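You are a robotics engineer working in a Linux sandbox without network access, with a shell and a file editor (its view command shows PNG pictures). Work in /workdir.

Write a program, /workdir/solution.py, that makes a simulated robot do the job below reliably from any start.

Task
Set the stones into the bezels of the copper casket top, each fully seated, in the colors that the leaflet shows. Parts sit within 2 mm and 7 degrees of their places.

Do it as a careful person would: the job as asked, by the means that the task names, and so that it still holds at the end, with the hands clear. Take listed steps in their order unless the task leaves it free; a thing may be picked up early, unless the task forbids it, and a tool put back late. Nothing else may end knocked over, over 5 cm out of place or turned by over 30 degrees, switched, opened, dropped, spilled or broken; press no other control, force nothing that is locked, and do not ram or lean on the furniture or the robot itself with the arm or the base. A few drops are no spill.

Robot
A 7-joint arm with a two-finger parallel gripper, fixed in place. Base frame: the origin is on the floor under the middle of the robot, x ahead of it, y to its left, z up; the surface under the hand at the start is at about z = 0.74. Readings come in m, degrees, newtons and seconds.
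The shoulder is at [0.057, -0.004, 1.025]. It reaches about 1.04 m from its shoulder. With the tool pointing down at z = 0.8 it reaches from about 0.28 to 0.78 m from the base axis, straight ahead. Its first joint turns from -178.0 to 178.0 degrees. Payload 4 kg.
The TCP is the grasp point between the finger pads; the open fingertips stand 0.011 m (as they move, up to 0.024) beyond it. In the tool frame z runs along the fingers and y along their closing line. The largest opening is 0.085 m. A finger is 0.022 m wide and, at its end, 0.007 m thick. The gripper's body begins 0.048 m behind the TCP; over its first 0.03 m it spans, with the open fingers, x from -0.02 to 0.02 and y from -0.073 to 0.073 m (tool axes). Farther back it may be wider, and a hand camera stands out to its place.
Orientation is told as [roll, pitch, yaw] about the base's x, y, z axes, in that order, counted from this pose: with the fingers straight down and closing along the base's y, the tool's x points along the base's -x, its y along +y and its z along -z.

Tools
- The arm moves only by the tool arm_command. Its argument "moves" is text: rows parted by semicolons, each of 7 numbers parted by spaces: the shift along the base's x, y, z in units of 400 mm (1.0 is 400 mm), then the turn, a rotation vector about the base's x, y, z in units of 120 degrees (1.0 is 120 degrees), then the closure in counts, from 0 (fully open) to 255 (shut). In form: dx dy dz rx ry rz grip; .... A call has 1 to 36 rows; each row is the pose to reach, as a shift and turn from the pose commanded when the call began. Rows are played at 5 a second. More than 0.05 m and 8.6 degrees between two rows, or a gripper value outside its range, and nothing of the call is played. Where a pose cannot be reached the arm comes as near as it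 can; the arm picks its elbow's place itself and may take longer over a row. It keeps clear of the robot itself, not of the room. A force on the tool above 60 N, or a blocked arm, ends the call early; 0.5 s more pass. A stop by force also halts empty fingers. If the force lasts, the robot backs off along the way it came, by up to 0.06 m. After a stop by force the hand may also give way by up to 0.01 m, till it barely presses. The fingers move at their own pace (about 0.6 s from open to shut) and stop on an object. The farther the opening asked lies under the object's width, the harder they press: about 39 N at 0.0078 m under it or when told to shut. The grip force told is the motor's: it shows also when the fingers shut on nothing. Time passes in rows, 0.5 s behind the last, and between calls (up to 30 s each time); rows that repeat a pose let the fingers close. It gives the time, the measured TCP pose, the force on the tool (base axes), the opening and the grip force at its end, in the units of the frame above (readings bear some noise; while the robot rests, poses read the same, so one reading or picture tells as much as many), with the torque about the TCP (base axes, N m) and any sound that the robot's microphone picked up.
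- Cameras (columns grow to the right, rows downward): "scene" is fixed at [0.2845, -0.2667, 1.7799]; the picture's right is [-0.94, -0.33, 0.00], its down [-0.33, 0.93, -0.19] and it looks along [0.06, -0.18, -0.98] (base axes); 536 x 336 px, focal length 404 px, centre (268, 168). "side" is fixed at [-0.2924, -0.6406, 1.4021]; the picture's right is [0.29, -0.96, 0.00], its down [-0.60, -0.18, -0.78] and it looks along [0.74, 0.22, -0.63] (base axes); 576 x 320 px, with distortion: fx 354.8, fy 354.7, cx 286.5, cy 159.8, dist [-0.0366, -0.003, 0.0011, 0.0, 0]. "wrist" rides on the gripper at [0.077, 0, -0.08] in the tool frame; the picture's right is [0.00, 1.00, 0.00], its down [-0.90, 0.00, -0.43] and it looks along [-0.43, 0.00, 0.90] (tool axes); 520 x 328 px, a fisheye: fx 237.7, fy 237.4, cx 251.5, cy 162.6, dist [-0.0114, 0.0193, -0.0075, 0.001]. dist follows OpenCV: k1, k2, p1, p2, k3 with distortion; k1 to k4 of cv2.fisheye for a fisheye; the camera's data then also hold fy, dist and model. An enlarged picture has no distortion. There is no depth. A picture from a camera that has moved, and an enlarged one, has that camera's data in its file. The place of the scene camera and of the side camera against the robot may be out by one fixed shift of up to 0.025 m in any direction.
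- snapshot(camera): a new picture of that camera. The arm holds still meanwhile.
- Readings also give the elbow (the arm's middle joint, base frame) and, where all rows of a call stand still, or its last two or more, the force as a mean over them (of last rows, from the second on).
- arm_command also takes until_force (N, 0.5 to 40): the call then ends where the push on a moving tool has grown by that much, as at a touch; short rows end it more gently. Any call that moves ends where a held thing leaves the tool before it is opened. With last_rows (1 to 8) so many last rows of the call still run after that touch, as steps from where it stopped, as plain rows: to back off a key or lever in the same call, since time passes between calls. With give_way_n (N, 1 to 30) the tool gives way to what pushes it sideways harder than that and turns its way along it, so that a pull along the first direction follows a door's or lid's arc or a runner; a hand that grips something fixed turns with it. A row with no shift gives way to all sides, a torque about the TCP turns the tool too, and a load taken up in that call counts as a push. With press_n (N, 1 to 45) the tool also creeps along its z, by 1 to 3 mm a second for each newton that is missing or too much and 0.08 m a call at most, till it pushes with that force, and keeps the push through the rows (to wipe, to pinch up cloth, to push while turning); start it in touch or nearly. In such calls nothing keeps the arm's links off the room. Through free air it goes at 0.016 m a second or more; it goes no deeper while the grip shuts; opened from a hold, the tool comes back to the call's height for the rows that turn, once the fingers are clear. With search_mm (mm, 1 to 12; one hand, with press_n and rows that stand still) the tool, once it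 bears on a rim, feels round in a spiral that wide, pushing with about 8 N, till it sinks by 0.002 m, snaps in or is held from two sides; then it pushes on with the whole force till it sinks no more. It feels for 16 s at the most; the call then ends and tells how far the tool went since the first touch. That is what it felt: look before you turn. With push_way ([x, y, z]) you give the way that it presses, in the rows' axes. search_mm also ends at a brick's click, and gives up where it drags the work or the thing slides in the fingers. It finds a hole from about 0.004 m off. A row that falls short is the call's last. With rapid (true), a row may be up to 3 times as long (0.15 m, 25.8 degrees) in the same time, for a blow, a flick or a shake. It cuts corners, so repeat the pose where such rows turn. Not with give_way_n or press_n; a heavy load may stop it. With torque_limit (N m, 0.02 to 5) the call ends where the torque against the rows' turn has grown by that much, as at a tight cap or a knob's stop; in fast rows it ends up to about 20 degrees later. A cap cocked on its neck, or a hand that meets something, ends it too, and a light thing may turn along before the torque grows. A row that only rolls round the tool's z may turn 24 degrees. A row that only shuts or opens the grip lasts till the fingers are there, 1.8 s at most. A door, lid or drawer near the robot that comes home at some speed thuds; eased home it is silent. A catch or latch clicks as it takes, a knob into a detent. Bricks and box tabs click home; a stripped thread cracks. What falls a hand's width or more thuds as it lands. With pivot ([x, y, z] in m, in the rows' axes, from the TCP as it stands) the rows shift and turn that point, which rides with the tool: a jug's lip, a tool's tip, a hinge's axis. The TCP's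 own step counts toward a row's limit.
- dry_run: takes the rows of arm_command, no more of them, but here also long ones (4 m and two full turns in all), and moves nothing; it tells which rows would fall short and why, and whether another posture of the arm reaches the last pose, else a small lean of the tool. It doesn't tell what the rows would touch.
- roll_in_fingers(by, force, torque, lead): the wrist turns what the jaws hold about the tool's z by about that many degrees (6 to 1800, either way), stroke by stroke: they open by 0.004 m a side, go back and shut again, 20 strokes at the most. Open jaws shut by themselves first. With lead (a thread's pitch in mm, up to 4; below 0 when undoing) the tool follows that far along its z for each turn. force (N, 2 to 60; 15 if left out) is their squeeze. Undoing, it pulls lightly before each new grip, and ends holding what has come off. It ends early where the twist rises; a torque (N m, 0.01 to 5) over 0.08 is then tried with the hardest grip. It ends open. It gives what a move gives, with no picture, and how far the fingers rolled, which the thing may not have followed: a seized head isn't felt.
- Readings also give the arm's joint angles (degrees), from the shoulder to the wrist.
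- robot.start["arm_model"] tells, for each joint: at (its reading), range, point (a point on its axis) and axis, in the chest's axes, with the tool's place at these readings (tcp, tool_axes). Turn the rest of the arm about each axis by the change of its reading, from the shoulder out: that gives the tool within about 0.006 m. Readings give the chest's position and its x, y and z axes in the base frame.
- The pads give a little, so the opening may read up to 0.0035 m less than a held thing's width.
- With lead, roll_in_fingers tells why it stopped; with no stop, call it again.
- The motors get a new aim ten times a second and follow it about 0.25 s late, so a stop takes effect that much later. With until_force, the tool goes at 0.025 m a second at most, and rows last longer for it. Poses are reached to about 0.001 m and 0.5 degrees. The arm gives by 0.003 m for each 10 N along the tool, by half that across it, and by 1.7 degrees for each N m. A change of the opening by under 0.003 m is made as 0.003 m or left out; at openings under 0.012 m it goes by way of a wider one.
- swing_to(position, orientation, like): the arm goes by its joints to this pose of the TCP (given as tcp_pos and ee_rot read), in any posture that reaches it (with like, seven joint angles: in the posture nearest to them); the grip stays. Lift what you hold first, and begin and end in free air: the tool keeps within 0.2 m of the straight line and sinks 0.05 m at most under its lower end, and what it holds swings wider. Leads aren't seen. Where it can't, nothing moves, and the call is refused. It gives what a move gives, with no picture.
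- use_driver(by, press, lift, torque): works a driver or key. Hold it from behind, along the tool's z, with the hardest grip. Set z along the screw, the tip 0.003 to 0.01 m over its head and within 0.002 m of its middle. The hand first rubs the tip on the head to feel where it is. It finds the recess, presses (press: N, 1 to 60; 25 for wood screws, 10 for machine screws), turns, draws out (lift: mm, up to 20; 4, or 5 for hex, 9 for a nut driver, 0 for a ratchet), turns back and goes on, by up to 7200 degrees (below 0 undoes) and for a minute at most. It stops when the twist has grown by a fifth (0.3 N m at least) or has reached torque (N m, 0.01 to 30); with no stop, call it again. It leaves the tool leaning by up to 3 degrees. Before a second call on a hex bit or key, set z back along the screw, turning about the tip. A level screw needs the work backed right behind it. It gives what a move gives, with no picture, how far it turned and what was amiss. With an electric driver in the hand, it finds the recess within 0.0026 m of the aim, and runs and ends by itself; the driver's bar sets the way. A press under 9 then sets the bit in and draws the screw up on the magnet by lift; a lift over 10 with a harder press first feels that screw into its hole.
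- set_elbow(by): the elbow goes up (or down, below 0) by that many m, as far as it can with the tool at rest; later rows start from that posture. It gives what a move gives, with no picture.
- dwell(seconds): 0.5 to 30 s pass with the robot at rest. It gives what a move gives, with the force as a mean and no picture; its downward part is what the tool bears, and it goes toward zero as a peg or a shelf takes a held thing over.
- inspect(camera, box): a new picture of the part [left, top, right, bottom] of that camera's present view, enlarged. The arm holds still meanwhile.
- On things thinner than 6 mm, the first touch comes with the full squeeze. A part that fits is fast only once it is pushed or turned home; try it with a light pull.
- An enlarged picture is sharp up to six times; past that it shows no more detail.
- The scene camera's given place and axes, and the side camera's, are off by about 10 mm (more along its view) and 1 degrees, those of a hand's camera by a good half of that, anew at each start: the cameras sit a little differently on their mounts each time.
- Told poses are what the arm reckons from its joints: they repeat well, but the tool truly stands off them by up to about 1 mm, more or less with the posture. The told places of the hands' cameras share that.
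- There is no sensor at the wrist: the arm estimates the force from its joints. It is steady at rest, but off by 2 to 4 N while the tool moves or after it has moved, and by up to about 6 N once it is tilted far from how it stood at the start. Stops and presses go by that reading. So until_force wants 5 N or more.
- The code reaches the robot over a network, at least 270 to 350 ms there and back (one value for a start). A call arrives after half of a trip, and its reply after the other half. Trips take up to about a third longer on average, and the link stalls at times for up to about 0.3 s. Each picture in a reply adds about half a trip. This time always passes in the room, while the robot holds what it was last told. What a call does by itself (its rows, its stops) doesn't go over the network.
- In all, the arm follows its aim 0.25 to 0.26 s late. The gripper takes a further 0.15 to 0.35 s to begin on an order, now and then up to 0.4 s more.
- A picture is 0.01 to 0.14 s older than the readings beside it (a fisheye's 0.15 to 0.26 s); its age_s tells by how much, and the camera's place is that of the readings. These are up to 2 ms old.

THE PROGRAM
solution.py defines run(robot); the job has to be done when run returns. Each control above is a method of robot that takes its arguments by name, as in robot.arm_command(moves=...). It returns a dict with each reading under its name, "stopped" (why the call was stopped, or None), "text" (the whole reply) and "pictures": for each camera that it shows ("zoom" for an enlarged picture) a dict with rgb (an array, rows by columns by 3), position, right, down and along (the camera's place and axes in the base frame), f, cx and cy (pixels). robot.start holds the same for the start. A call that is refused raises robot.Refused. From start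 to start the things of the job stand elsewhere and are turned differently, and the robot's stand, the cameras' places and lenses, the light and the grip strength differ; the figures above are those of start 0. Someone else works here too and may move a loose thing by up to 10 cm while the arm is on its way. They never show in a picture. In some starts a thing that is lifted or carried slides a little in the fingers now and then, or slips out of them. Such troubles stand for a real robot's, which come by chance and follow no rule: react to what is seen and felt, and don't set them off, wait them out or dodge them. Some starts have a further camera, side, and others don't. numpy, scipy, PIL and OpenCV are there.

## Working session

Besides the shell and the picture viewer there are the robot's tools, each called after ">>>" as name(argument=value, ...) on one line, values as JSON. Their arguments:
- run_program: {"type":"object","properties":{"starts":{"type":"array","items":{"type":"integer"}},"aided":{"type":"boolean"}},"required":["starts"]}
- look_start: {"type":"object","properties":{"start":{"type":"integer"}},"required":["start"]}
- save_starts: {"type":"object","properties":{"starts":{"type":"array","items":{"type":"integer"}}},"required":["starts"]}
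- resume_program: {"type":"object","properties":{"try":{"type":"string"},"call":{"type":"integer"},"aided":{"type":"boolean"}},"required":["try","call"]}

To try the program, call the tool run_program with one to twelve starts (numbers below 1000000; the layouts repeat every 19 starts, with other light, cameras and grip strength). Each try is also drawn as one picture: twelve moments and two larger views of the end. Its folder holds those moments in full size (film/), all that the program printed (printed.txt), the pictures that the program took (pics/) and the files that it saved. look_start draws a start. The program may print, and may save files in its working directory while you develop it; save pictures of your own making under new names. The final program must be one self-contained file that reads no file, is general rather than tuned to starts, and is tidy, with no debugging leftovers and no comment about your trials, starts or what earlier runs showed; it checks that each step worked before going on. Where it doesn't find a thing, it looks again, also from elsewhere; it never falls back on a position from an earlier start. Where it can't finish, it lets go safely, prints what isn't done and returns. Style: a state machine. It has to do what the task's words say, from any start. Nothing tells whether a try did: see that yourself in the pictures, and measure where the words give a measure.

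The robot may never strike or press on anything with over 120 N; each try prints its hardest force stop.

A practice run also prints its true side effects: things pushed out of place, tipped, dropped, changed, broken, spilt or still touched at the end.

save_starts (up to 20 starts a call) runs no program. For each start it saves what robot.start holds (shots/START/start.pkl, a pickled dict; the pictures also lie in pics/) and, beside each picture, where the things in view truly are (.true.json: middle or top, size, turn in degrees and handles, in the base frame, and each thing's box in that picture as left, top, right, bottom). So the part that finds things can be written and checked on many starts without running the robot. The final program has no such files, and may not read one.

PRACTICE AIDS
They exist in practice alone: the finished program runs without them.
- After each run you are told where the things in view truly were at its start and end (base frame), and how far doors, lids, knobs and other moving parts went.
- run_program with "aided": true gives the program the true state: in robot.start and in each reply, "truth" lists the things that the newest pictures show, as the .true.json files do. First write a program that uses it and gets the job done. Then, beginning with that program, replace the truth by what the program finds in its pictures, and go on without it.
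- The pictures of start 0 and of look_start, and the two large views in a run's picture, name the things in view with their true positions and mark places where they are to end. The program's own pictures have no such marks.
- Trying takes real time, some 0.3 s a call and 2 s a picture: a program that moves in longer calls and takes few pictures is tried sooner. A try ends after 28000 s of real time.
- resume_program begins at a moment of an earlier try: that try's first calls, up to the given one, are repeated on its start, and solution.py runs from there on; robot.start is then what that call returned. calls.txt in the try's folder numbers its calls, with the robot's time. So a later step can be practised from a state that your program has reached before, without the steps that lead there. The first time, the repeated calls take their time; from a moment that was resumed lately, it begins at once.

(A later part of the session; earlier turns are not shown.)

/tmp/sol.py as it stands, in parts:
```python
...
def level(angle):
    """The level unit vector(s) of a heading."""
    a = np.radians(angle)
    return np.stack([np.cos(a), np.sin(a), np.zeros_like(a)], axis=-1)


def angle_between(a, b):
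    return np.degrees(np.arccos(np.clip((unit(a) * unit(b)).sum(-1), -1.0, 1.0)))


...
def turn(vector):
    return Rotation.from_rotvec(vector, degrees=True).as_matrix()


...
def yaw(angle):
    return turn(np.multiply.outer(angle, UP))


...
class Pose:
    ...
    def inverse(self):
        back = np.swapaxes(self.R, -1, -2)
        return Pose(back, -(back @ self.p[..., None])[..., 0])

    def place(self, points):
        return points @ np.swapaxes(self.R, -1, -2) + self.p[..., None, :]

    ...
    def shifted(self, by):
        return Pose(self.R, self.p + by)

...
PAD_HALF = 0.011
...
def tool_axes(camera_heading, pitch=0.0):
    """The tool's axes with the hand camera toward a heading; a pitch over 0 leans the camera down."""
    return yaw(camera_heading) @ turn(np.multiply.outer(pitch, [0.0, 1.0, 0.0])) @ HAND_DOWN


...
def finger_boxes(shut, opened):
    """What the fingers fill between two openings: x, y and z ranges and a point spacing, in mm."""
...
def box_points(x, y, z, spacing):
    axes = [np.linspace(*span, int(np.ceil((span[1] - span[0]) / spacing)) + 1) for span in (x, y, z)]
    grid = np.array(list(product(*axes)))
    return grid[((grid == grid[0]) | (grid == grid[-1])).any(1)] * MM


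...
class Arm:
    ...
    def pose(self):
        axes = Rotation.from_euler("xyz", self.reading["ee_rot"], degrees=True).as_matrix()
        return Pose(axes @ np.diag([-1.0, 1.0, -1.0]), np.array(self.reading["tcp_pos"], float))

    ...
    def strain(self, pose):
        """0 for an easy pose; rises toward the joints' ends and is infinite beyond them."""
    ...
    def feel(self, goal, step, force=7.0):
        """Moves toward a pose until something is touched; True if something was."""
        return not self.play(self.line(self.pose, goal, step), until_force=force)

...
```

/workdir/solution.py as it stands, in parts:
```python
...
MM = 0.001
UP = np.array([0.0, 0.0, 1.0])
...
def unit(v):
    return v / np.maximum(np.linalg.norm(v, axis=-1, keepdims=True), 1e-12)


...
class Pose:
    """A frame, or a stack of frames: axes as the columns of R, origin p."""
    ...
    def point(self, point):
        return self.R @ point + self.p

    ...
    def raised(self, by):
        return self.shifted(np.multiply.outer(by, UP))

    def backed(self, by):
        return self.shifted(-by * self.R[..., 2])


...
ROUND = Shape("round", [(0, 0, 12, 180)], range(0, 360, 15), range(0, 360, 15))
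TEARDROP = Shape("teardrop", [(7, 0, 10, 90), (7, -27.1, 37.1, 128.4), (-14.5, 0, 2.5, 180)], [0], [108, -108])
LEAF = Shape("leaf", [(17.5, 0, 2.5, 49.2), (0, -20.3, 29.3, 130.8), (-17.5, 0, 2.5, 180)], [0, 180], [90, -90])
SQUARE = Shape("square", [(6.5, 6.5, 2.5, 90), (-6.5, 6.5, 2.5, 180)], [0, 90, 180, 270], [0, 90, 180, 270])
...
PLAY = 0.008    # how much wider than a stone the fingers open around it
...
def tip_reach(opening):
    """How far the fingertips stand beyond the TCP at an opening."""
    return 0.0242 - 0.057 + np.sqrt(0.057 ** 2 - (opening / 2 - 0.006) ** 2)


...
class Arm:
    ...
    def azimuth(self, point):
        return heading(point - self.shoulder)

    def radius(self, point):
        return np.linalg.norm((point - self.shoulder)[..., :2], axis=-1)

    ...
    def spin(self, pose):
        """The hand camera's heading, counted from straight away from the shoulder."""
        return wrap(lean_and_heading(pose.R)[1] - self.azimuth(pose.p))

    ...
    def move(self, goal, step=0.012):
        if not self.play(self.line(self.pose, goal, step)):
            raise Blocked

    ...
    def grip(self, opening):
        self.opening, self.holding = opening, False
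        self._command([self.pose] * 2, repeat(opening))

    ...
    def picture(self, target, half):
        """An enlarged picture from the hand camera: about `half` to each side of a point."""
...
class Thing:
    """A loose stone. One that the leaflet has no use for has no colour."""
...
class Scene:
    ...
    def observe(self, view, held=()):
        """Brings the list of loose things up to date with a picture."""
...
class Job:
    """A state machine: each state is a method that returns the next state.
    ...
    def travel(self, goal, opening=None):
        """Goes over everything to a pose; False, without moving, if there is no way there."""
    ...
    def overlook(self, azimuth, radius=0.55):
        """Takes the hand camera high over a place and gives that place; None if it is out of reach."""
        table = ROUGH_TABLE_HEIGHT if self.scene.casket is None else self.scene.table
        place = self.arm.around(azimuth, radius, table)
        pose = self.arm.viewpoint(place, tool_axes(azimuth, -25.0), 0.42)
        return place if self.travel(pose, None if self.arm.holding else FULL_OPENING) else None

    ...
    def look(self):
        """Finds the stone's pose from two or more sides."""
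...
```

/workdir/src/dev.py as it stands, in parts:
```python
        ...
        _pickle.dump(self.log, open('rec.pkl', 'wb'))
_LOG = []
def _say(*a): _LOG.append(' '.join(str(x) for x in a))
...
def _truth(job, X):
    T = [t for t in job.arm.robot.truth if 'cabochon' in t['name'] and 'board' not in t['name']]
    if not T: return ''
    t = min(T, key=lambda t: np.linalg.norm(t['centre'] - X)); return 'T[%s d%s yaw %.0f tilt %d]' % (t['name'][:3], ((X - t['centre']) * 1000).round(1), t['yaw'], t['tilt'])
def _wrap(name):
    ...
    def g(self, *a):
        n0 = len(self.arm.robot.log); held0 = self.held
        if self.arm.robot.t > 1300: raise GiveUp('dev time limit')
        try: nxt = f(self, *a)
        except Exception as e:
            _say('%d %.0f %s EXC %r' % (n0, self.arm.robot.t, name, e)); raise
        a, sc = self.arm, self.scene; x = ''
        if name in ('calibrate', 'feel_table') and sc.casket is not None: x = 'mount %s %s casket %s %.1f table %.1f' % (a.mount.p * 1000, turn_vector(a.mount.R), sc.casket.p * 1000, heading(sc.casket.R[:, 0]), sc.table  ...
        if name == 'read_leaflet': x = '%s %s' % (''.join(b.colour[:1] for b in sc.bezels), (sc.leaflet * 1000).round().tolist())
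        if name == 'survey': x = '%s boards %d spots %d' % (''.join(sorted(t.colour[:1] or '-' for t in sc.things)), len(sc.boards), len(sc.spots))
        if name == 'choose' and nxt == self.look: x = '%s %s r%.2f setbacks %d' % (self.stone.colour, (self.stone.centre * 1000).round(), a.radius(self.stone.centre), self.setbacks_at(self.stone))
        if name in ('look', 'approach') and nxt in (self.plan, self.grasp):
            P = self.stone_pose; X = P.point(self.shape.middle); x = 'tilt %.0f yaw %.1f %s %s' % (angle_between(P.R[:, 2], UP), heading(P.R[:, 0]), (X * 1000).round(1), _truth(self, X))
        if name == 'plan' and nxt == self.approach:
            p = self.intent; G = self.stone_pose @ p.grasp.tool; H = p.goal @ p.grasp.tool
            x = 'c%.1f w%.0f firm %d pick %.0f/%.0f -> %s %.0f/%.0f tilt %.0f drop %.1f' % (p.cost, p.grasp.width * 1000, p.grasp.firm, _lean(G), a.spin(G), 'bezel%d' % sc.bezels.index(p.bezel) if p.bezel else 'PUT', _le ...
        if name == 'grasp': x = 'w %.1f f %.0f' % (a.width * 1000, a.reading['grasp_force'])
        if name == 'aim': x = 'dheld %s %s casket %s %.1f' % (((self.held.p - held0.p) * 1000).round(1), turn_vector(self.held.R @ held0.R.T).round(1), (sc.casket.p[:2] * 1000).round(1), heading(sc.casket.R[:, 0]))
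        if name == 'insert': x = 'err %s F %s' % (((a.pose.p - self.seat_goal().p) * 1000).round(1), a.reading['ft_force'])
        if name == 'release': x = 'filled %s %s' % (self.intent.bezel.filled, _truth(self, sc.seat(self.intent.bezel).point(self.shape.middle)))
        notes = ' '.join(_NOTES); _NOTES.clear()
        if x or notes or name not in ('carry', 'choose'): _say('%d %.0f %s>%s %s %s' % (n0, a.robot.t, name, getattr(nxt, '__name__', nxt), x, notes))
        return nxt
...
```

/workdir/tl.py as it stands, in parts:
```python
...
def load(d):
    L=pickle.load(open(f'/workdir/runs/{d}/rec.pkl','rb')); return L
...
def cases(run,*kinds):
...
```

```bash
cd /workdir && ls runs/009_start5 && awk '$1>=163 && $1<=171 || $1>=402 && $1<=409' runs/009_start5/calls.txt | cut -c1-220; head -5 runs/009_start5/calls.txt | cut -c1-200; python3 an.py 009_start10 009_start7 | cut -c1-170
```

```text
calls.txt
film
film.png
log.txt
pics
printed.txt
rec.pkl
solution.py
163 291.3 s dry_run
164 291.7 s dry_run
165 295.5 s arm_command
166 295.9 s inspect
167 297.2 s arm_command
168 299.1 s arm_command
169 301.6 s arm_command
170 303.4 s arm_command
171 304.9 s arm_command
402 717.8 s dry_run
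403 719.9 s arm_command
404 720.3 s inspect
405 721.6 s arm_command
406 723.7 s arm_command
407 725.9 s arm_command
408 727.6 s arm_command
409 729.1 s arm_command
1 4.7 s arm_command
2 5.2 s inspect
3 6.8 s arm_command
4 7.2 s inspect
5 7.8 s inspect
== 009_start10
24 47 survey>feel_table ------bbggggppppprry boards 2 spots 177 
107 193 look>plan tilt 15 yaw 125.1 [ 213.9 -843.5 750.6] T[pur d[ 0.9 -2.5 2.6] yaw 127 tilt 180] 7 fits, best lead ('1.23', '0.92') purple
115 193 plan>approach c15.5 w33 firm 0 pick -52/-38 -> PUT -45/4 tilt 13 drop 1.3 
129 228 look>plan tilt 176 yaw 91.4 [ 16.6 -644.4 749.1] T[pur d[-0.4 -0.4 1.1] yaw 90 tilt 180] 4 fits, best lead ('0.77', '2.20') purple
137 228 plan>approach c24.5 w34 firm 1 pick 26/-84 -> PUT -60/88 tilt 90 drop 2.6 
150 263 look>plan tilt 90 yaw -103.4 [ -52.8 -581.7 749.2] T[pur d[-0.8 -0.7 0.2] yaw -104 tilt 90] 1 fits, best lead ('1.00', '0.84') purple
155 263 plan>approach c16.6 w34 firm 1 pick 30/72 -> PUT -49/1 tilt 19 drop 4.8 
217 366 aim>insert dheld [-0.4 -1.2 0.1] [0. 0. 2.4] casket [ 397.7 -451. ] 39.6 adj2.83 adj2.35
220 376 release>choose filled True T[gre d[1.3 0.1 1. ] yaw 66 tilt 0] se0.94
235 403 insert>release err [-0.6 0.1 -1.4] F [-2.1, 0.5, 7.9] se0.53
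254 429 aim>insert dheld [-0.5 -0.2 0.2] [-0. 0.1 1.1] casket [ 397.4 -450.7] 39.5 adj2.85 adj1.77
292 501 insert>aim err [-0.1 -0.5 15.9] F [-0.2, -0.6, -0.9] se3.14
296 501 aim>refind_casket dheld [-0.9 1.4 -0. ] [ 0. -0. -9.] casket [ 397.3 -450.8] 39.9 adj0.56 NOTRACK
297 504 refind_casket>carry 
319 544 insert>aim err [ 1.1 -0.5 14.7] F [0.4, 0.3, -1.4] se1.49
323 544 aim>refind_casket dheld [-0.2 0.4 -0. ] [ 0. -0. -1.3] casket [ 397.1 -450.4] 39.8 adj1.12 NOTRACK
324 548 refind_casket>carry 
346 592 insert>aim err [ 0.7 0.3 15.6] F [-0.6, -0.7, -0.5] se2.42
373 646 inspect>survey se0.27 se3.56 se2.13 se2.52 se0.40 se2.03 se0.69 se0.26 se1.77 se0.80 se1.03 se0.68 se0.69 se0.35 se1.00 se0.49 se2.06 se0.19 se1.51 se0.48 se0.30 
385 659 survey>choose ----g boards 2 spots 210 
395 673 look>plan tilt 5 yaw 12.7 [ 309.9 -492.7 770.4] T[gre d[-0.1 -0.7 1.4] yaw -165 tilt 0] 7 fits, best lead ('1.18', '0.25') green
 STOP stopped in row 2: the held thing left the tool; the commanded pose is now the measured one []
407 685 grasp>choose w 26.0 f 0 
412 685 choose>look green [ 310. -493. 770.] r0.55 setbacks 1 
412 693 look>plan tilt 9 yaw 10.8 [ 308.9 -492.6 770.5] T[gre d[-1.1 -0.6 1.5] yaw -166 tilt 0] 4 fits, best lead ('1.78', '0.75') green
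 STOP stopped in row 6: the held thing left the tool; the commanded pose is now the measured one []
424 704 carry EXC Slipped()
425 705 after_slip>survey 
426 720 survey>choose --g boards 2 spots 210 
436 739 look>plan tilt 51 yaw 60.4 [ 307.3 -458.7 772.6] T[gre d[ 2.3 -1.7 2.6] yaw -119 tilt 134] 10 fits, best lead ('1.45', '0.25') green
447 739 plan>approach c13.8 w40 firm 1 pick -1/36 -> PUT -53/4 tilt 0 drop 1.6 
460 768 look>plan tilt 179 yaw 173.0 [ 17.1 -587.8 749.4] T[gre d[0.1 0.2 1.4] yaw 173 tilt 180] 1 fits, best lead ('0.95', '2.31') green
465 768 plan>approach c24.1 w40 firm 1 pick -59/-3 -> PUT 30/87 tilt 90 drop 2.3 
479 798 look>plan tilt 90 yaw 74.3 [ -88.8 -621.3 749.7] T[gre d[-0.8 -0.3 0.7] yaw -106 tilt 90] 1 fits, best lead ('0.69', '0.71') green
483 798 plan>approach c15.1 w39 firm 1 pick 8/-92 -> PUT -60/4 tilt 23 drop 2.2 
486 815 grasp>choose w 47.2 f 0 
491 815 choose>look green [ -88. -621. 749.] r0.64 setbacks 1 
491 820 look>plan tilt 88 yaw 75.6 [ -82.8 -602.7 750.4] T[gre d[ 0.2 -0.7 1.4] yaw -105 tilt 90] 1 fits, best lead ('0.47', '0.82') green
495 820 plan>approach c14.4 w41 firm 1 pick 23/-105 -> PUT -60/4 tilt 16 drop 1.1 
498 834 grasp>choose w 49.2 f 0 
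503 834 choose>look green [ -82. -602. 749.] r0.62 setbacks 2 
503 840 look>plan tilt 90 yaw 150.5 [ -92.5 -596.6 749.6] T[gre d[ 0.5 -0.6 0.6] yaw -29 tilt 90] 1 fits, best lead ('0.23', '1.28') green
507 840 plan>approach c15.0 w40 firm 1 pick 7/-15 -> PUT -60/4 tilt 23 drop 2.2 
510 855 grasp>choose w 48.0 f 0 
515 855 choose>look green [ -93. -596. 749.] r0.62 setbacks 2 
515 860 look>plan tilt 89 yaw 147.8 [-111.2 -584.2 750. ] T[gre d[-0.2 -1.2 1. ] yaw 148 tilt 90] 1 fits, best lead ('0.44', '0.87') green
519 860 plan>approach c14.9 w40 firm 1 pick 14/-16 -> PUT -60/4 tilt 15 drop 1.9 
 STOP stopped in row 12: the held thing left the tool; the commanded pose is now the measured one []
526 873 put_down EXC Slipped()
528 875 after_slip>survey 
529 887 survey>choose --g boards 2 spots 204 
540 899 look>plan tilt 91 yaw 111.3 [-136.2 -614.5 749.9] T[gre d[-0.2 -0.5 0.9] yaw 111 tilt 90] 1 fits, best lead ('0.42', '0.87') green
544 899 plan>approach c15.0 w40 firm 1 pick 8/-51 -> PUT -60/4 tilt 23 drop 2.2 
572 950 release>choose filled True T[gre d[-0.3 -0.5 1. ] yaw -164 tilt 0] se0.81
575 965 inspect>None s n 19 max [1.17, 1.51, 1.55]
cpu 41
se max 0.94 adj max 2.85 left -1.4..0.3
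== 009_start7
25 50 survey>feel_table ---bbggggppppprry boards 2 spots 209 
94 158 plan>approach c12.7 w34 firm 1 pick -23/25 -> PUT -23/1 tilt 0 drop 1.1 
95 164 approach>survey 
97 182 survey>choose --bbggggppprr boards 2 spots 205 
176 295 aim>insert dheld [ 0.7 -1.4 0.1] [0. 0.1 2.5] casket [ 612.2 -154.8] -91.5 adj2.62 adj2.21
197 334 aim>insert dheld [-0.5 -0.5 0.1] [ 0. -0. 1.7] casket [ 611.4 -154.9] -91.2 adj2.54 adj1.97
198 342 insert>aim err [ 0. -0.4 13.4] F [-0.2, -0.4, -3.2] se5.53
202 342 aim>insert dheld [1.3 0.5 0.1] [0. 0. 1.4] casket [ 611. -155.5] -91.3 adj2.87 adj2.34
203 349 insert>aim err [-0.2 -0.5 13.6] F [0.2, -0.6, -3.4] se5.08
207 349 aim>insert dheld [-1. -0.1 0.1] [-0. 0. -0.2] casket [ 611. -155.4] -91.3 adj2.71 adj2.23
208 357 insert>put_down err [ 0.4 0.3 13.3] F [0.5, -2.5, -3.5] se5.02
229 390 aim>insert dheld [ 0.7 -0.8 0.1] [-0.1 0.3 4.9] casket [ 610.3 -155.7] -91.5 adj2.68 adj1.87
230 398 insert>aim err [ 0.3 -0.6 16.4] F [-0.2, -1.3, -1.8] se3.59
234 398 aim>insert dheld [-0.4 -0.1 0.1] [-0. 0.1 0.6] casket [ 610.7 -155.4] -91.4 adj2.39 adj2.01
235 405 insert>aim err [-0.1 0.2 15.4] F [0.5, -2.4, -2.6] se3.51
239 405 aim>insert dheld [-0.6 0.8 0. ] [ 0. 0. -2.9] casket [ 610.8 -155.3] -91.4 adj2.82 adj2.15
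240 412 insert>put_down err [-0.4 -0. 13.8] F [0.5, -0.5, -4.6] se4.34
263 449 aim>insert dheld [ 0.2 -0.9 0.1] [-0. 0.1 4.2] casket [ 610.2 -155.7] -91.5 adj2.42 adj1.79
264 457 insert>aim err [-0.5 0.4 15.5] F [0.3, -1.9, -2.9] se3.98
268 457 aim>insert dheld [-0.1 0.7 0.1] [ 0. 0.1 -0.2] casket [ 610.5 -155.7] -91.4 adj2.45 adj1.69
269 462 insert>release err [0.1 0.7 1.2] F [0.5, -1.1, -1.2] 
271 465 release>choose filled True T[gre d[-0. -1. 0.5] yaw 114 tilt 0] se0.81
286 492 insert>aim err [ 0.7 -0.1 14.8] F [0.5, -0.2, -1.6] se2.31
291 499 insert>aim err [ 0.5 -0. 12.9] F [-0.2, -1.1, -1.6] se1.26
298 508 release>choose filled True T[gre d[-1.2 -1.3 0.5] yaw 64 tilt 0] se1.04
301 514 look>plan tilt 3 yaw 74.0 [ 456.8 -486.1 749.2] T[gre d[-0.2 -1.1 1.2] yaw 75 tilt 0] 1 fits, best lead ('0.39', '0.87') green
368 625 release>choose filled True T[blu d[-0. -0.5 0.5] yaw -1 tilt 0] NOTRACK se0.80
391 673 inspect>None s n 17 max [0.98, 0.99, 3.47]
cpu 25
se max 1.04 adj max 2.87 left -0.9..1.2
```

```bash
cd /workdir && cat > q.py <<'E'
exec(open('tl.py').read())
for run,ns in (('009_start5',(163,358,402,426,450,382)),('009_start13',(108,186,200,224,269,296,338,92)),('009_start10',(483,495,507,519,544,465,137,155))):
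    L=load(run)
    for n0 in ns:
        for n in range(n0,n0+10):
            name,kw,r=L[n]
            if name=='arm_command' and kw['moves'].endswith(' 255') and kw['moves'].count(';')==1:
                print(run,n,'w before %.1f after %.1f'%(L[n-1][2]['grip_width']*1000,r['grip_width']*1000),r['grasp_force'],r['ft_force'],r['stopped'],[ (k,v) for k,v in r.items() if 'sound' in k or 'heard' in k], 'z',r['tcp_pos'][2],L[n-1][2]['stopped'], 'next w %.1f'%(L[n+1][2].get('grip_width',0)*1000)); break
print(L[n][2]['text'])
E
python3 q.py
```

```text
009_start5 169 w before 50.1 after 17.9 32.2 [0.3, -1.9, 3.6] None [] z 0.7738 None next w 49.7
009_start5 363 w before 49.7 after 0.0 28.0 [-0.1, -1.0, 0.2] None [] z 0.7683 None next w 49.7
009_start5 407 w before 49.7 after 20.0 34.7 [1.2, 0.0, -0.2] None [] z 0.7668 None next w 48.8
009_start5 431 w before 49.1 after 17.5 35.0 [0.9, -0.1, 0.7] None [] z 0.7666 None next w 49.1
009_start5 457 w before 49.1 after 41.2 34.4 [-0.2, -0.3, 0.4] None [] z 0.7641 None next w 0.0
009_start5 388 w before 48.4 after 40.0 35.0 [-0.1, 0.1, -0.1] None [] z 0.7674 None next w 0.0
009_start13 114 w before 43.2 after 0.0 20.6 [-0.9, 2.0, 3.1] None [] z 0.7625 None next w 42.8
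009_start13 192 w before 42.8 after 24.0 28.6 [-0.2, 1.1, 5.2] None [] z 0.7653 None next w 42.8
009_start13 205 w before 42.8 after 33.6 28.7 [-1.8, -1.5, 5.1] None [] z 0.7661 None next w 0.0
009_start13 230 w before 42.4 after 0.0 23.1 [-0.6, 0.8, -0.3] None [] z 0.7634 None next w 42.4
009_start13 275 w before 42.4 after 0.0 22.2 [-1.5, 0.7, 2.2] None [] z 0.7628 None next w 42.0
009_start13 302 w before 42.8 after 12.4 28.9 [-0.8, 1.0, 2.0] None [] z 0.7622 None next w 42.8
009_start13 344 w before 42.4 after 34.0 28.8 [0.0, 0.6, 2.6] None [] z 0.7657 None next w 0.0
009_start13 97 w before 42.8 after 34.0 28.8 [0.0, 1.1, 3.7] None [] z 0.7667 None next w 33.6
009_start10 488 w before 47.6 after 18.0 40.7 [0.3, -1.2, 6.0] None [] z 0.7718 None next w 47.2
009_start10 500 w before 49.2 after 16.4 40.2 [0.5, -0.9, -0.6] None [] z 0.7679 None next w 49.2
009_start10 512 w before 48.0 after 17.6 40.7 [0.0, -0.8, 0.6] None [] z 0.7654 None next w 48.0
009_start10 525 w before 48.0 after 39.2 41.0 [-0.2, 0.0, 0.5] None [] z 0.7663 None next w 0.0
009_start10 549 w before 48.4 after 39.2 40.8 [-0.6, -0.8, 0.0] None [] z 0.7661 None next w 0.0
009_start10 471 w before 48.4 after 40.0 41.3 [-0.2, 0.1, -0.2] None [] z 0.7629 None next w 0.0
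009_start10 142 w before 42.0 after 34.0 40.6 [0.3, -1.6, 0.7] None [] z 0.7679 None next w 0.0
009_start10 160 w before 42.4 after 34.0 40.6 [-0.3, 0.6, 1.6] None [] z 0.7669 None next w 0.0
t: 273.4
tcp_pos: [-0.0507, -0.5829, 0.7669]
ee_rot: [-0.4, -30.5, 153.8]
ft_force: [-0.3, 0.6, 1.6]
mean force: [-0.48, 0.54, 1.56]
moment: [-0.06, -0.1, 0.1]
grip_width: 0.034
grasp_force: 40.6
joint angles: [-84.5, 66.1, 7.7, 54.9, 20.2, 75.4, 54.3]
elbow: [0.091, -0.384, 1.1939]
joints allow a turn about the tool's z of: [260.0, -130.0]
chest position: [0.0001, 0.0, 1.0248]
chest axes: [[1.0, 0.0, 0.0], [0.0, 1.0, 0.0], [0.0, 0.0, 1.0]]
```

```bash
cd /workdir
cat > mkres.py <<'E'
"""python3 mkres.py RUN CALL EXPFILE : solution.py = dev build + state restored at CALL + experiment(job)"""
import sys,pickle,base64,zlib,glob,numpy as np
run,n,exp=sys.argv[1],int(sys.argv[2]),sys.argv[3]
start,C=pickle.load(open(f'/workdir/cases/{run}.pkl','rb'))
c=dict([c for c in C if c['n']<=n][-1]); c.pop('pic'); c.pop('truth')
w=dict(start['pictures']['wrist']); w['rgb']=np.zeros_like(w['rgb'])
s={k:v for k,v in start.items() if k not in('pictures','truth')}; s['pictures']={'wrist':w}
blob=base64.b64encode(zlib.compress(pickle.dumps((s,c),protocol=4))).decode()
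src=''.join(open(f).read() for f in sorted(glob.glob('src/p[0-9]_*.py')))+open('src/dev.py').read()
src+='''
import base64 as _b, zlib as _z
def _run(rec):
    s,c=_pickle.loads(_z.decompress(_b.b64decode(%r)))
    now=rec.start; rec.start=s; j=Job(rec); a,sc=j.arm,j.scene
    a.reading=now if 'tcp_pos' in now else c['reading']; a.commanded=a.pose; a.opening=a.width; a.mount=Pose(*c['mount']); sc.casket=Pose(*c['casket']); j.table_felt=True
    for b,(col,f) in zip(sc.bezels,c['bez']): b.colour,b.filled=col,f
    sc.boards,sc.leaflet=c['boards'],c['leaflet']; sc.things=[Thing(*t) for t in c['things']]; sc.spots,sc.spot_room=c['spots']
    j.stone=sc.things[c['stone']] if c['stone'] is not None else None
    j.shape={'yellow':ROUND,'purple':TEARDROP,'green':LEAF,'red':SQUARE,'blue':SQUARE}.get(c['colour'])
    global _LIMIT; _LIMIT=1e9
    experiment(j)
'''%blob+open(exp).read()
open('solution.py','w').write(src); compile(src,'s','exec'); print('state at',c['n'],c['kind'],c['colour'])
E
sed -i 's/if self.arm.robot.t > 1300:/if self.arm.robot.t > _LIMIT:/; s/^_LOG = \[\]/_LOG = []; _LIMIT = 1500/' src/dev.py
cat > x1.py <<'E'

def relook(j):
    a,sc=j.arm,j.scene
    for _ in range(4):
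        nxt=j.look()
        if nxt==j.plan: return True
        j.overlook(a.azimuth(j.stone.centre), a.radius(j.stone.centre)); sc.observe(a.picture(j.stone.centre,0.2))
        j.stone=min([t for t in sc.things if t.colour==j.stone.colour],key=lambda t:np.linalg.norm(t.centre-j.stone.centre))
    return False
def experiment(j):
    a,sc=j.arm,j.scene
    for under in (0.4,0.8,1.2,2.0,0.8,0.4,40,40):
        if not relook(j): break
        P=j.stone_pose; y=P.R[:,0]; z=unit(-UP-y*(-UP@y)); R=np.c_[np.cross(y,z),y,z]
        if abs(a.spin(Pose(R,P.p)))>90: R=R*[-1,-1,1]
        w=2*j.shape.half[0]; m=P.point(UP*0.0067); m[2]=sc.table+0.002
        G=Pose(R,m).backed(tip_reach(w))
        j.travel(G.backed(0.03),w+PLAY); a.move(G,0.005)
        a.grip(max(w-under*MM,0)); s='under %.1f xz %.1f: w %.1f f %.1f'%(under,np.degrees(np.arcsin(y[2])),a.width*1000,a.reading['grasp_force'])
        a.move(G.raised(0.008),0.004)
        for d in (1,3,6):
            a.reading=a.robot.dwell(seconds=d); a.picture(m,0.04); s+=' | w %.1f f %.1f %s'%(a.width*1000,a.reading['grasp_force'],_truth(j,m)[-40:])
        _say(s)
        a.move(G.raised(0.001),0.004); a.grip(w+PLAY); a.move(G.raised(0.04))
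E
python3 mkres.py 009_start5 401 x1.py; sed -n 395,403p runs/009_start5/calls.txt
```

```text
state at 401 look green
395 709.0 s arm_command
396 710.5 s arm_command
397 710.9 s dry_run
398 714.0 s arm_command
399 714.5 s inspect
400 716.3 s arm_command
401 716.7 s inspect
402 717.8 s dry_run
403 719.9 s arm_command
```

>>> resume_program(try="009_start5", call=401, aided=true)

```text
start 5: the program ran to its end; ended at 987 s after 136 calls; force stops 0; side effects: none; picture: runs/010_start5/film.png
truly, at the start (base frame, m): copper casket top middle [0.436, -0.422, 0.753], turned -135.0 degrees; yellow round cabochon middle [0.668, -0.24, 0.757], turned -22.0 degrees; purple teardrop cabochon middle [0.527, -0.281, 0.757], turned 16.0 degrees; purple teardrop cabochon middle [0.324, -0.665, 0.757], turned 168.0 degrees; purple teardrop cabochon middle [0.381, -0.114, 0.748], turned 15.0 degrees; purple teardrop cabochon middle [0.238, -0.656, 0.757], turned -177.0 degrees; purple teardrop cabochon middle [0.075, -0.55, 0.748], turned 37.0 degrees; green leaf cabochon middle [0.206, -0.565, 0.757], turned 156.0 degrees; green leaf cabochon middle [0.559, -0.152, 0.755], turned -80.0 degrees; green leaf cabochon middle [0.608, -0.214, 0.757], turned -92.0 degrees; green leaf cabochon middle [0.311, -0.5, 0.749], turned -57.0 degrees; red square cabochon middle [0.732, -0.209, 0.757], turned -19.0 degrees; blue square cabochon middle [0.473, -0.112, 0.748], turned 12.0 degrees; red square cabochon middle [0.155, -0.698, 0.749], turned 137.0 degrees; blue square cabochon middle [0.679, -0.312, 0.757], turned 106.0 degrees; black square cabochon middle [0.248, -0.523, 0.757], turned -23.0 degrees
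truly, at the end (base frame, m): copper casket top middle [0.436, -0.422, 0.753], turned -135.0 degrees; yellow round cabochon middle [0.437, -0.423, 0.769], turned -65.0 degrees; purple teardrop cabochon middle [0.469, -0.454, 0.769], turned -45.0 degrees; purple teardrop cabochon middle [0.43, -0.38, 0.769], turned 99.0 degrees; purple teardrop cabochon middle [0.417, -0.462, 0.769], turned -117.0 degrees; purple teardrop cabochon middle [0.394, -0.416, 0.769], turned 171.0 degrees; purple teardrop cabochon middle [0.477, -0.403, 0.769], turned 27.0 degrees; green leaf cabochon middle [0.388, -0.506, 0.769], turned 68.0 degrees; green leaf cabochon middle [0.486, -0.34, 0.769], turned -109.0 degrees; green leaf cabochon middle [0.52, -0.374, 0.769], turned 21.0 degrees; green leaf cabochon middle [0.024, -0.564, 0.749], turned 97.0 degrees; red square cabochon middle [0.732, -0.209, 0.757], turned -19.0 degrees; blue square cabochon middle [0.473, -0.112, 0.748], turned 12.0 degrees; red square cabochon middle [0.155, -0.698, 0.749], turned 137.0 degrees; blue square cabochon middle [0.679, -0.312, 0.757], turned 106.0 degrees; black square cabochon middle [0.244, -0.525, 0.757], turned -22.0 degrees
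```

```bash
cd /workdir && grep -v "^[0-9]* [0-9]* look" runs/010_start5/log.txt | cut -c1-260; grep -c look runs/010_start5/log.txt
```

```text
under 0.4 xz 8.3: w 40.0 f 0.4 | w 40.0 f 0.9 gre d[ -1.5   0.8 -12.7] yaw 90 tilt 90] | w 40.0 f 0.1 gre d[ -1.5  -0.2 -12.7] yaw 90 tilt 90] | w 40.0 f 1.1 gre d[ -1.5   0.8 -12.7] yaw 90 tilt 90]
under 0.8 xz 7.9: w 40.0 f 0.3 | w 40.0 f 0.1 gre d[ -2.9   0.8 -13.7] yaw 92 tilt 90] | w 40.0 f 0.2 gre d[ -2.9   0.8 -13.7] yaw 92 tilt 90] | w 40.0 f 0.5 gre d[ -2.9   0.8 -13.7] yaw 92 tilt 90]
under 1.2 xz 7.9: w 40.0 f 2.5 | w 40.0 f 2.6 gre d[ -1.8   0.2 -12.7] yaw 92 tilt 91] | w 40.0 f 2.5 gre d[ -1.8   0.2 -12.7] yaw 92 tilt 91] | w 40.0 f 2.7 gre d[ -1.8   0.2 -12.7] yaw 92 tilt 91]
under 2.0 xz 8.0: w 40.0 f 33.5 | w 40.0 f 33.6 gre d[ -2.9   0.3 -12.7] yaw 93 tilt 90] | w 40.0 f 34.1 gre d[ -2.9   0.3 -12.7] yaw 93 tilt 90] | w 40.0 f 33.9 gre d[ -2.9   0.3 -12.7] yaw 93 tilt 90]
under 0.8 xz 8.1: w 40.0 f 0.8 | w 40.0 f 0.9 gre d[ -1.8   0.8 -12.7] yaw 93 tilt 90] | w 40.0 f 0.6 gre d[ -1.8   0.8 -12.7] yaw 93 tilt 90] | w 40.0 f 1.0 gre d[ -1.8   0.8 -12.7] yaw 93 tilt 90]
under 0.4 xz 8.1: w 40.0 f 1.4 | w 40.0 f 0.8 gre d[ -1.5   0.2 -12.7] yaw 96 tilt 90] | w 40.0 f 0.5 gre d[ -1.5   0.2 -12.7] yaw 96 tilt 90] | w 40.0 f 0.8 gre d[ -1.5   0.2 -12.7] yaw 96 tilt 90]
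under 40.0 xz 8.0: w 40.0 f 34.9 | w 40.0 f 34.7 gre d[ -2.6   0.5 -12.7] yaw 96 tilt 90] | w 40.0 f 35.0 gre d[ -2.6   0.5 -12.7] yaw 96 tilt 90] | w 40.0 f 35.0 gre d[ -2.6   0.5 -12.7] yaw 96 tilt 90]
under 40.0 xz 8.2: w 40.0 f 35.0 | w 40.0 f 34.6 gre d[ -2.2  -0.2 -11.7] yaw 98 tilt 90] | w 40.0 f 34.6 gre d[ -2.2  -0.2 -11.7] yaw 98 tilt 90] | w 40.0 f 34.1 gre d[ -2.2  -0.2 -11.7] yaw 98 tilt 90]
cpu 4
8
```

```bash
cd /workdir && cat > q.py <<'E'
exec(open('tl.py').read())
for run,ns in (('009_start5',(163,358,402,426,450,382)),('009_start13',(108,186,200,224,269,296,338,92,123)),('009_start10',(483,495,507,519,544,465,137,155))):
    L=load(run); C=[(c,j) for c,j,v in cases(run,'approach')]
    for n0 in ns:
        c,j=next(x for x in C if x[0]['n']>n0)
        for n in range(n0,n0+10):
            name,kw,r=L[n]
            if name=='arm_command' and kw['moves'].endswith(' 255') and kw['moves'].count(';')==1:
                j.arm.reading=L[n-1][2]; T=j.arm.pose; S=T.inverse()@j.stone_pose; h=j.shape.half[0]
                ax=S.R[1]*np.sign(S.R[1,0]); pts=S.place(np.array([[h,0,.0012],[h,0,.0122],[-h,0,.0012],[-h,0,.0122]]))
                mx=(PAD_HALF-np.abs(pts[:,0]))*1000; mz=(tip_reach(2*h)-pts[:,2])*1000
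                nxt=[x[2].get('grip_width') for x in L[n+1:n+6] if x[0]=='arm_command']
                print(run[9:],n,j.shape.name[:4],'tilt %.0f'%angle_between(j.stone_pose.R[:,2],UP),'w %.1f'%(r['grip_width']*1000),'next',nxt[:2],'skew y %.0f z %.0f'%tuple(np.degrees(np.arcsin(ax[1:]))),'mx',mx.round(),'mz',mz.round(),'yoff %.1f'%(pts[:,1].mean()*1000)); break
E
python3 q.py
```

```text
5 169 leaf tilt 134 w 17.9 next [0.0497, 0.0497] skew y -3 z -11 mx [ 7. -3.  8.  5.] mz [6. 0. 8. 2.] yoff -0.1
5 363 leaf tilt 135 w 0.0 next [0.0497, 0.0497] skew y -2 z -10 mx [10.  1.  3.  9.] mz [5. 2. 6. 3.] yoff -0.4
5 407 leaf tilt 88 w 20.0 next [0.0488, 0.0488] skew y -7 z -15 mx [10.  2.  3.  9.] mz [ 6. 11. -3.  2.] yoff -0.7
5 431 leaf tilt 89 w 17.5 next [0.0491, 0.0491] skew y 8 z 15 mx [ 3. 10. 10.  3.] mz [-2.  2.  7. 11.] yoff -0.8
5 457 leaf tilt 89 w 41.2 next [0.0412, 0.0412] skew y 8 z -14 mx [ 5. -2.  7.  9.] mz [ 3. 11. -2.  7.] yoff -0.8
5 388 leaf tilt 178 w 40.0 next [0.04, 0.04] skew y -0 z -0 mx [ 5. 10.  5. 10.] mz [ 7. -3.  7. -3.] yoff 0.1
13 114 tear tilt 89 w 0.0 next [0.0428, 0.0428] skew y 19 z -15 mx [9. 8. 7. 2.] mz [ 4. 14. -8.  1.] yoff 0.2
13 192 tear tilt 92 w 24.0 next [0.0428, 0.0428] skew y 20 z -15 mx [10.  7.  6.  1.] mz [ 6. 15. -7.  2.] yoff 1.0
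13 205 tear tilt 92 w 33.6 next [0.0, 0.03] skew y 19 z -14 mx [8. 3. 3. 8.] mz [11. 14. -2.  1.] yoff -1.2
13 230 tear tilt 90 w 0.0 next [0.0424, 0.0424] skew y 19 z -14 mx [10.  7.  6.  1.] mz [ 5. 14. -8.  2.] yoff 0.3
13 275 tear tilt 89 w 0.0 next [0.042, 0.042] skew y 20 z -14 mx [10.  7.  6.  1.] mz [ 5. 14. -8.  2.] yoff 0.7
13 302 tear tilt 91 w 12.4 next [0.0428, 0.0428] skew y 17 z -16 mx [10.  7.  8.  2.] mz [ 5. 14. -8.  1.] yoff 0.0
13 344 tear tilt 90 w 34.0 next [0.0, 0.03] skew y 16 z -16 mx [11.  4. 11.  3.] mz [ 7. 14. -6.  1.] yoff 0.9
13 97 tear tilt 90 w 34.0 next [0.0336, 0.0336] skew y 19 z 15 mx [ 2. 11.  3.  9.] mz [16. 10.  2. -4.] yoff -1.0
13 128 tear tilt 0 w 34.0 next [0.034, 0.034] skew y -0 z 0 mx [2. 4. 1. 4.] mz [-1. 10. -1. 10.] yoff -0.6
10 488 leaf tilt 90 w 18.0 next [0.0472, 0.0472] skew y 9 z 1 mx [3. 9. 4. 7.] mz [ 9. 11.  3.  4.] yoff 0.6
10 500 leaf tilt 88 w 16.4 next [0.0492, 0.0492] skew y 7 z -16 mx [10.  2.  3. 10.] mz [ 6. 10. -3.  1.] yoff -0.5
10 512 leaf tilt 90 w 17.6 next [0.048, 0.048] skew y -7 z -1 mx [3. 8. 2. 9.] mz [3. 4. 8. 9.] yoff -0.3
10 525 leaf tilt 89 w 39.2 next [0.0, 0.03] skew y -7 z 0 mx [4. 7. 3. 8.] mz [2. 5. 6. 9.] yoff 0.3
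10 549 leaf tilt 91 w 39.2 next [0.0392, 0.0392] skew y -8 z 0 mx [3. 8. 2. 9.] mz [3. 4. 8. 9.] yoff 0.5
10 471 leaf tilt 179 w 40.0 next [0.04, 0.04] skew y -0 z 1 mx [8. 5. 8. 4.] mz [6. 1. 6. 0.] yoff 0.5
10 142 tear tilt 176 w 34.0 next [0.034, 0.034] skew y 1 z -0 mx [9. 7. 9. 8.] mz [ 9. -0.  9. -0.] yoff 0.5
10 160 tear tilt 90 w 34.0 next [0.034, 0.034] skew y 20 z -13 mx [10.  1. 10.  1.] mz [11. 16. -3.  2.] yoff 0.5
```

```bash
cd /workdir && cat > x2.py <<'E'

def relook(j):
    a,sc=j.arm,j.scene
    for _ in range(4):
        nxt=j.look()
        if nxt==j.plan: return True
        j.overlook(a.azimuth(j.stone.centre), a.radius(j.stone.centre)); sc.observe(a.picture(j.stone.centre,0.2))
        j.stone=min([t for t in sc.things if t.colour==j.stone.colour],key=lambda t:np.linalg.norm(t.centre-j.stone.centre))
    return False
def corners(w): return np.vstack([box_points(x,y,z,99) for x,y,z,_ in finger_boxes(w,w)])
def take(j,axis,pitch,w,point,depth):
    a,sc,P=j.arm,j.scene,j.stone_pose; y=P.R@axis; z=unit(-UP-y*(-UP@y)); Rs=[]
    for s in (1,-1):
        Rs.append(np.c_[np.cross(s*y,z),s*y,z]@turn([0,-pitch,0]))
    Rs=[R if (R[2,0]>0)==(pitch<0) or pitch==0 else R@turn([0,2*pitch,0]) for R in Rs]
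    R=min(Rs,key=lambda R:a.strain(Pose(R,P.p))+abs(a.spin(Pose(R,P.p)))/300)
    G=Pose(R,P.point(point)).backed(tip_reach(w)-depth)
    lack=sc.table+0.001-G.place(corners(w))[:,2].min()
    if lack>0: G=G.raised(lack)
    assert j.travel(G.backed(0.03),w+PLAY); a.move(G,0.005); a.grip(0.0); j.held=a.pose.inverse()@P; a.holding=True
    return 'w %.1f lack %.1f'%(a.width*1000,lack*1000)
def put(j,pitch,roll,opening,spot,away):
    a,sc=j.arm,j.scene
    Rs=yaw(np.arange(0.,360,15))@turn([roll,0,0])@tool_axes(0.,pitch)
    c=[a.strain(Pose(R,spot).backed(0.02))+abs(a.spin(Pose(R,spot)))/300 for R in Rs]; R=Rs[np.argmin(c)]
    G=Pose(R,spot-R@j.held.point(j.shape.middle))
    zf=G.place(corners(a.width))[:,2].min(); zs=(G@j.held).place(j.shape.vertices)[:,2].min()
    G=G.raised(sc.table-min(zf,zs)); tilt=angle_between((G@j.held).R[:,2],UP)
    assert j.travel(G.raised(0.02)); hit=a.feel(G.raised(-0.004),1.5*MM,6.0); dz=a.pose.p[2]-G.p[2]
    a.move(a.pose.raised(0.001)); a.grip(a.width+opening); t1=a.picture(spot,0.05); s1=_truth(j,spot)[-9:]
    if away:
        way=unit(-(G@j.held).R[:,2]*[1,1,0]); a.move(a.pose.shifted(way*0.02+UP*0.002),0.003)
    else: a.move(a.pose.backed(0.025),0.004)
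    a.move(a.pose.raised(0.04)); a.picture(spot,0.05)
    j.stone.centre=spot*1; j.stone.outline=spot+0.022*level(np.arange(0.,360,30)); j.stone.doubt=0.02
    return 'tilt %.0f hang %.1f touch %d dz %.1f open: %s end: %s'%(tilt,(zs-zf)*1000,hit,dz*1000,s1,_truth(j,spot)[5:])
def experiment(j):
    a,sc=j.arm,j.scene; spot=j.stone.centre.copy(); spot[2]=sc.table+0.0085
    todo=list(TRIALS)
    for _ in range(2*len(todo)+3):
        if not todo or not relook(j): break
        P=j.stone_pose; tilt=angle_between(P.R[:,2],UP)
        if tilt<20 or tilt>160:
            s=take(j,np.array([0,1.,0]),-50,2*j.shape.half[1],np.array([0.003*(j.shape is TEARDROP),0,0.0085]),0.004)
            _say('LAY from %.0f'%tilt,s,put(j,38,0,0.016,spot,False))
        else:
            pitch,depth,roll,opening,away=todo.pop(0)
            s=take(j,UP,pitch,0.017,j.shape.middle,depth*MM)
            _say('ROLL from %.0f'%tilt,(pitch,depth,roll,opening,away),s,put(j,0,roll*np.sign(j.held.R[1,2])*-1,opening*MM,spot,away))
E
(cat x2.py; echo "TRIALS=[(0,3,45,5,1),(0,3,45,5,0),(0,5,48,5,1),(-25,3,45,5,1),(-25,3,45,5,0),(-45,3,40,8,1)]") > x.py; python3 mkres.py 009_start5 401 x.py
python3 - <<'E'
exec(open('/workdir/tl.py').read())
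R=turn([-45,0,0])@tool_axes(0.,0.); print(R[:,1])
E
```

```text
state at 401 look green
[ 0.    -0.707  0.707]
```

>>> resume_program(try="009_start5", call=401, aided=true)

```text
start 5: the program crashed; ended at 968 s after 135 calls; force stops 0; side effects: none; picture: runs/011_start5/film.png
truly, at the start (base frame, m): copper casket top middle [0.436, -0.422, 0.753], turned -135.0 degrees; yellow round cabochon middle [0.668, -0.24, 0.757], turned -22.0 degrees; purple teardrop cabochon middle [0.527, -0.281, 0.757], turned 16.0 degrees; purple teardrop cabochon middle [0.324, -0.665, 0.757], turned 168.0 degrees; purple teardrop cabochon middle [0.381, -0.114, 0.748], turned 15.0 degrees; purple teardrop cabochon middle [0.238, -0.656, 0.757], turned -177.0 degrees; purple teardrop cabochon middle [0.075, -0.55, 0.748], turned 37.0 degrees; green leaf cabochon middle [0.206, -0.565, 0.757], turned 156.0 degrees; green leaf cabochon middle [0.559, -0.152, 0.755], turned -80.0 degrees; green leaf cabochon middle [0.608, -0.214, 0.757], turned -92.0 degrees; green leaf cabochon middle [0.311, -0.5, 0.749], turned -57.0 degrees; red square cabochon middle [0.732, -0.209, 0.757], turned -19.0 degrees; blue square cabochon middle [0.473, -0.112, 0.748], turned 12.0 degrees; red square cabochon middle [0.155, -0.698, 0.749], turned 137.0 degrees; blue square cabochon middle [0.679, -0.312, 0.757], turned 106.0 degrees; black square cabochon middle [0.248, -0.523, 0.757], turned -23.0 degrees
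truly, at the end (base frame, m): copper casket top middle [0.436, -0.422, 0.753], turned -135.0 degrees; yellow round cabochon middle [0.437, -0.423, 0.769], turned -65.0 degrees; purple teardrop cabochon middle [0.469, -0.454, 0.769], turned -45.0 degrees; purple teardrop cabochon middle [0.43, -0.38, 0.769], turned 99.0 degrees; purple teardrop cabochon middle [0.417, -0.462, 0.769], turned -117.0 degrees; purple teardrop cabochon middle [0.394, -0.416, 0.769], turned 171.0 degrees; purple teardrop cabochon middle [0.477, -0.403, 0.769], turned 27.0 degrees; green leaf cabochon middle [0.388, -0.506, 0.769], turned 68.0 degrees; green leaf cabochon middle [0.486, -0.34, 0.769], turned -109.0 degrees; green leaf cabochon middle [0.52, -0.374, 0.769], turned 21.0 degrees; green leaf cabochon middle [0.034, -0.546, 0.749], turned 113.0 degrees; red square cabochon middle [0.732, -0.209, 0.757], turned -19.0 degrees; blue square cabochon middle [0.473, -0.112, 0.748], turned 12.0 degrees; red square cabochon middle [0.155, -0.698, 0.749], turned 137.0 degrees; blue square cabochon middle [0.679, -0.312, 0.757], turned 106.0 degrees; black square cabochon middle [0.244, -0.525, 0.757], turned -22.0 degrees
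CRASH
Traceback (most recent call last):
  File "solution.py", line 1918, in run
    try: _run(rec)
         ~~~~^^^^^
  File "solution.py", line 1933, in _run
    experiment(j)
    ~~~~~~~~~~^^^
  File "solution.py", line 1981, in experiment
    s=take(j,UP,pitch,0.017,j.shape.middle,depth*MM)
  File "solution.py", line 1953, in take
    assert j.travel(G.backed(0.03),w+PLAY); a.move(G,0.005); a.grip(0.0); j.held=a.pose.inverse()@P; a.holding=True
           ~~~~~~~~^^^^^^^^^^^^^^^^^^^^^^^
AssertionError
```

```bash
cd /workdir && grep -E "ROLL|LAY|STOP|dry" runs/011_start5/log.txt | cut -c1-260; ls runs/011_start5/pics | tr '\n' ' '
```

```text
ROLL from 87 (0, 3, 45, 5, 1) w 16.8 lack -5.0 tilt 45 hang 2.5 touch 0 dz -2.1 open:  tilt 51] end:  d[8.9 0.1 0.8] yaw 97 tilt 0]
LAY from 0 w 17.9 lack 3.5 tilt 88 hang -10.0 touch 1 dz -0.5 open:  tilt 90] end:  d[-16.1 -26.9  -0.2] yaw 61 tilt 90]
ROLL from 90 (0, 3, 45, 5, 0) w 16.4 lack -5.3 tilt 45 hang 1.9 touch 0 dz -1.9 open:  tilt 46] end:  d[6.9 0.1 0.8] yaw 94 tilt 0]
LAY from 0 w 17.9 lack 3.5 tilt 88 hang -10.5 touch 1 dz -0.3 open:  tilt 90] end:  d[-18.1 -24.9  -0.2] yaw 58 tilt 90]
ROLL from 91 (0, 5, 48, 5, 1) w 16.8 lack -2.9 tilt 42 hang 4.6 touch 0 dz -2.7 open:  tilt 90] end:  d[-8.1  3.1 -0.2] yaw 89 tilt 90]
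ROLL from 90 (-25, 3, 45, 5, 1) w 16.4 lack -0.8 tilt 45 hang -0.8 touch 1 dz -0.1 open:  tilt 90] end:  d[-8.1 -5.9 -0.2] yaw 119 tilt 90]
ROLL from 89 (-25, 3, 45, 5, 0) w 16.4 lack -1.0 tilt 45 hang -0.5 touch 1 dz 0.3 open: tilt 134] end:  d[-12.1 -10.9  -0.2] yaw 113 tilt 134]
    assert j.travel(G.backed(0.03),w+PLAY); a.move(G,0.005); a.grip(0.0); j.held=a.pose.inverse()@P; a.holding=True
452_zoom.json 452_zoom.png 454_zoom.json 454_zoom.png 456_zoom.json 456_zoom.png 464_zoom.json 464_zoom.png 467_zoom.json 467_zoom.png 469_zoom.json 469_zoom.png 471_zoom.json 471_zoom.png 482_zoom.json 482_zoom.png 485_zoom.json 485_zoom.png 487_zoom.json 487_zoom.png 489_zoom.json 489_zoom.png 491_zoom.json 491_zoom.png 493_zoom.json 493_zoom.png 502_zoom.json 502_zoom.png 505_zoom.json 505_zoom.png 507_zoom.json 507_zoom.png 509_zoom.json 509_zoom.png 520_zoom.json 520_zoom.png 523_zoom.json 523_zoom.png 525_zoom.json 525_zoom.png 527_zoom.json 527_zoom.png 529_zoom.json 529_zoom.png 531_zoom.json 531_zoom.png 539_zoom.json 539_zoom.png 542_zoom.json 542_zoom.png 545_zoom.json 545_zoom.png 547_zoom.json 547_zoom.png 557_zoom.json 557_zoom.png 560_zoom.json 560_zoom.png 562_zoom.json 562_zoom.png 564_zoom.json 564_zoom.png 575_zoom.json 575_zoom.png 578_zoom.json 578_zoom.png 580_zoom.json 580_zoom.png 582_zoom.json 582_zoom.png 584_zoom.json 584_zoom.png 586_zoom.json 586_zoom.png 588_zoom.json 588_zoom.png 590_zoom.json 590_zoom.png 592_zoom.json 592_zoom.png 
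```

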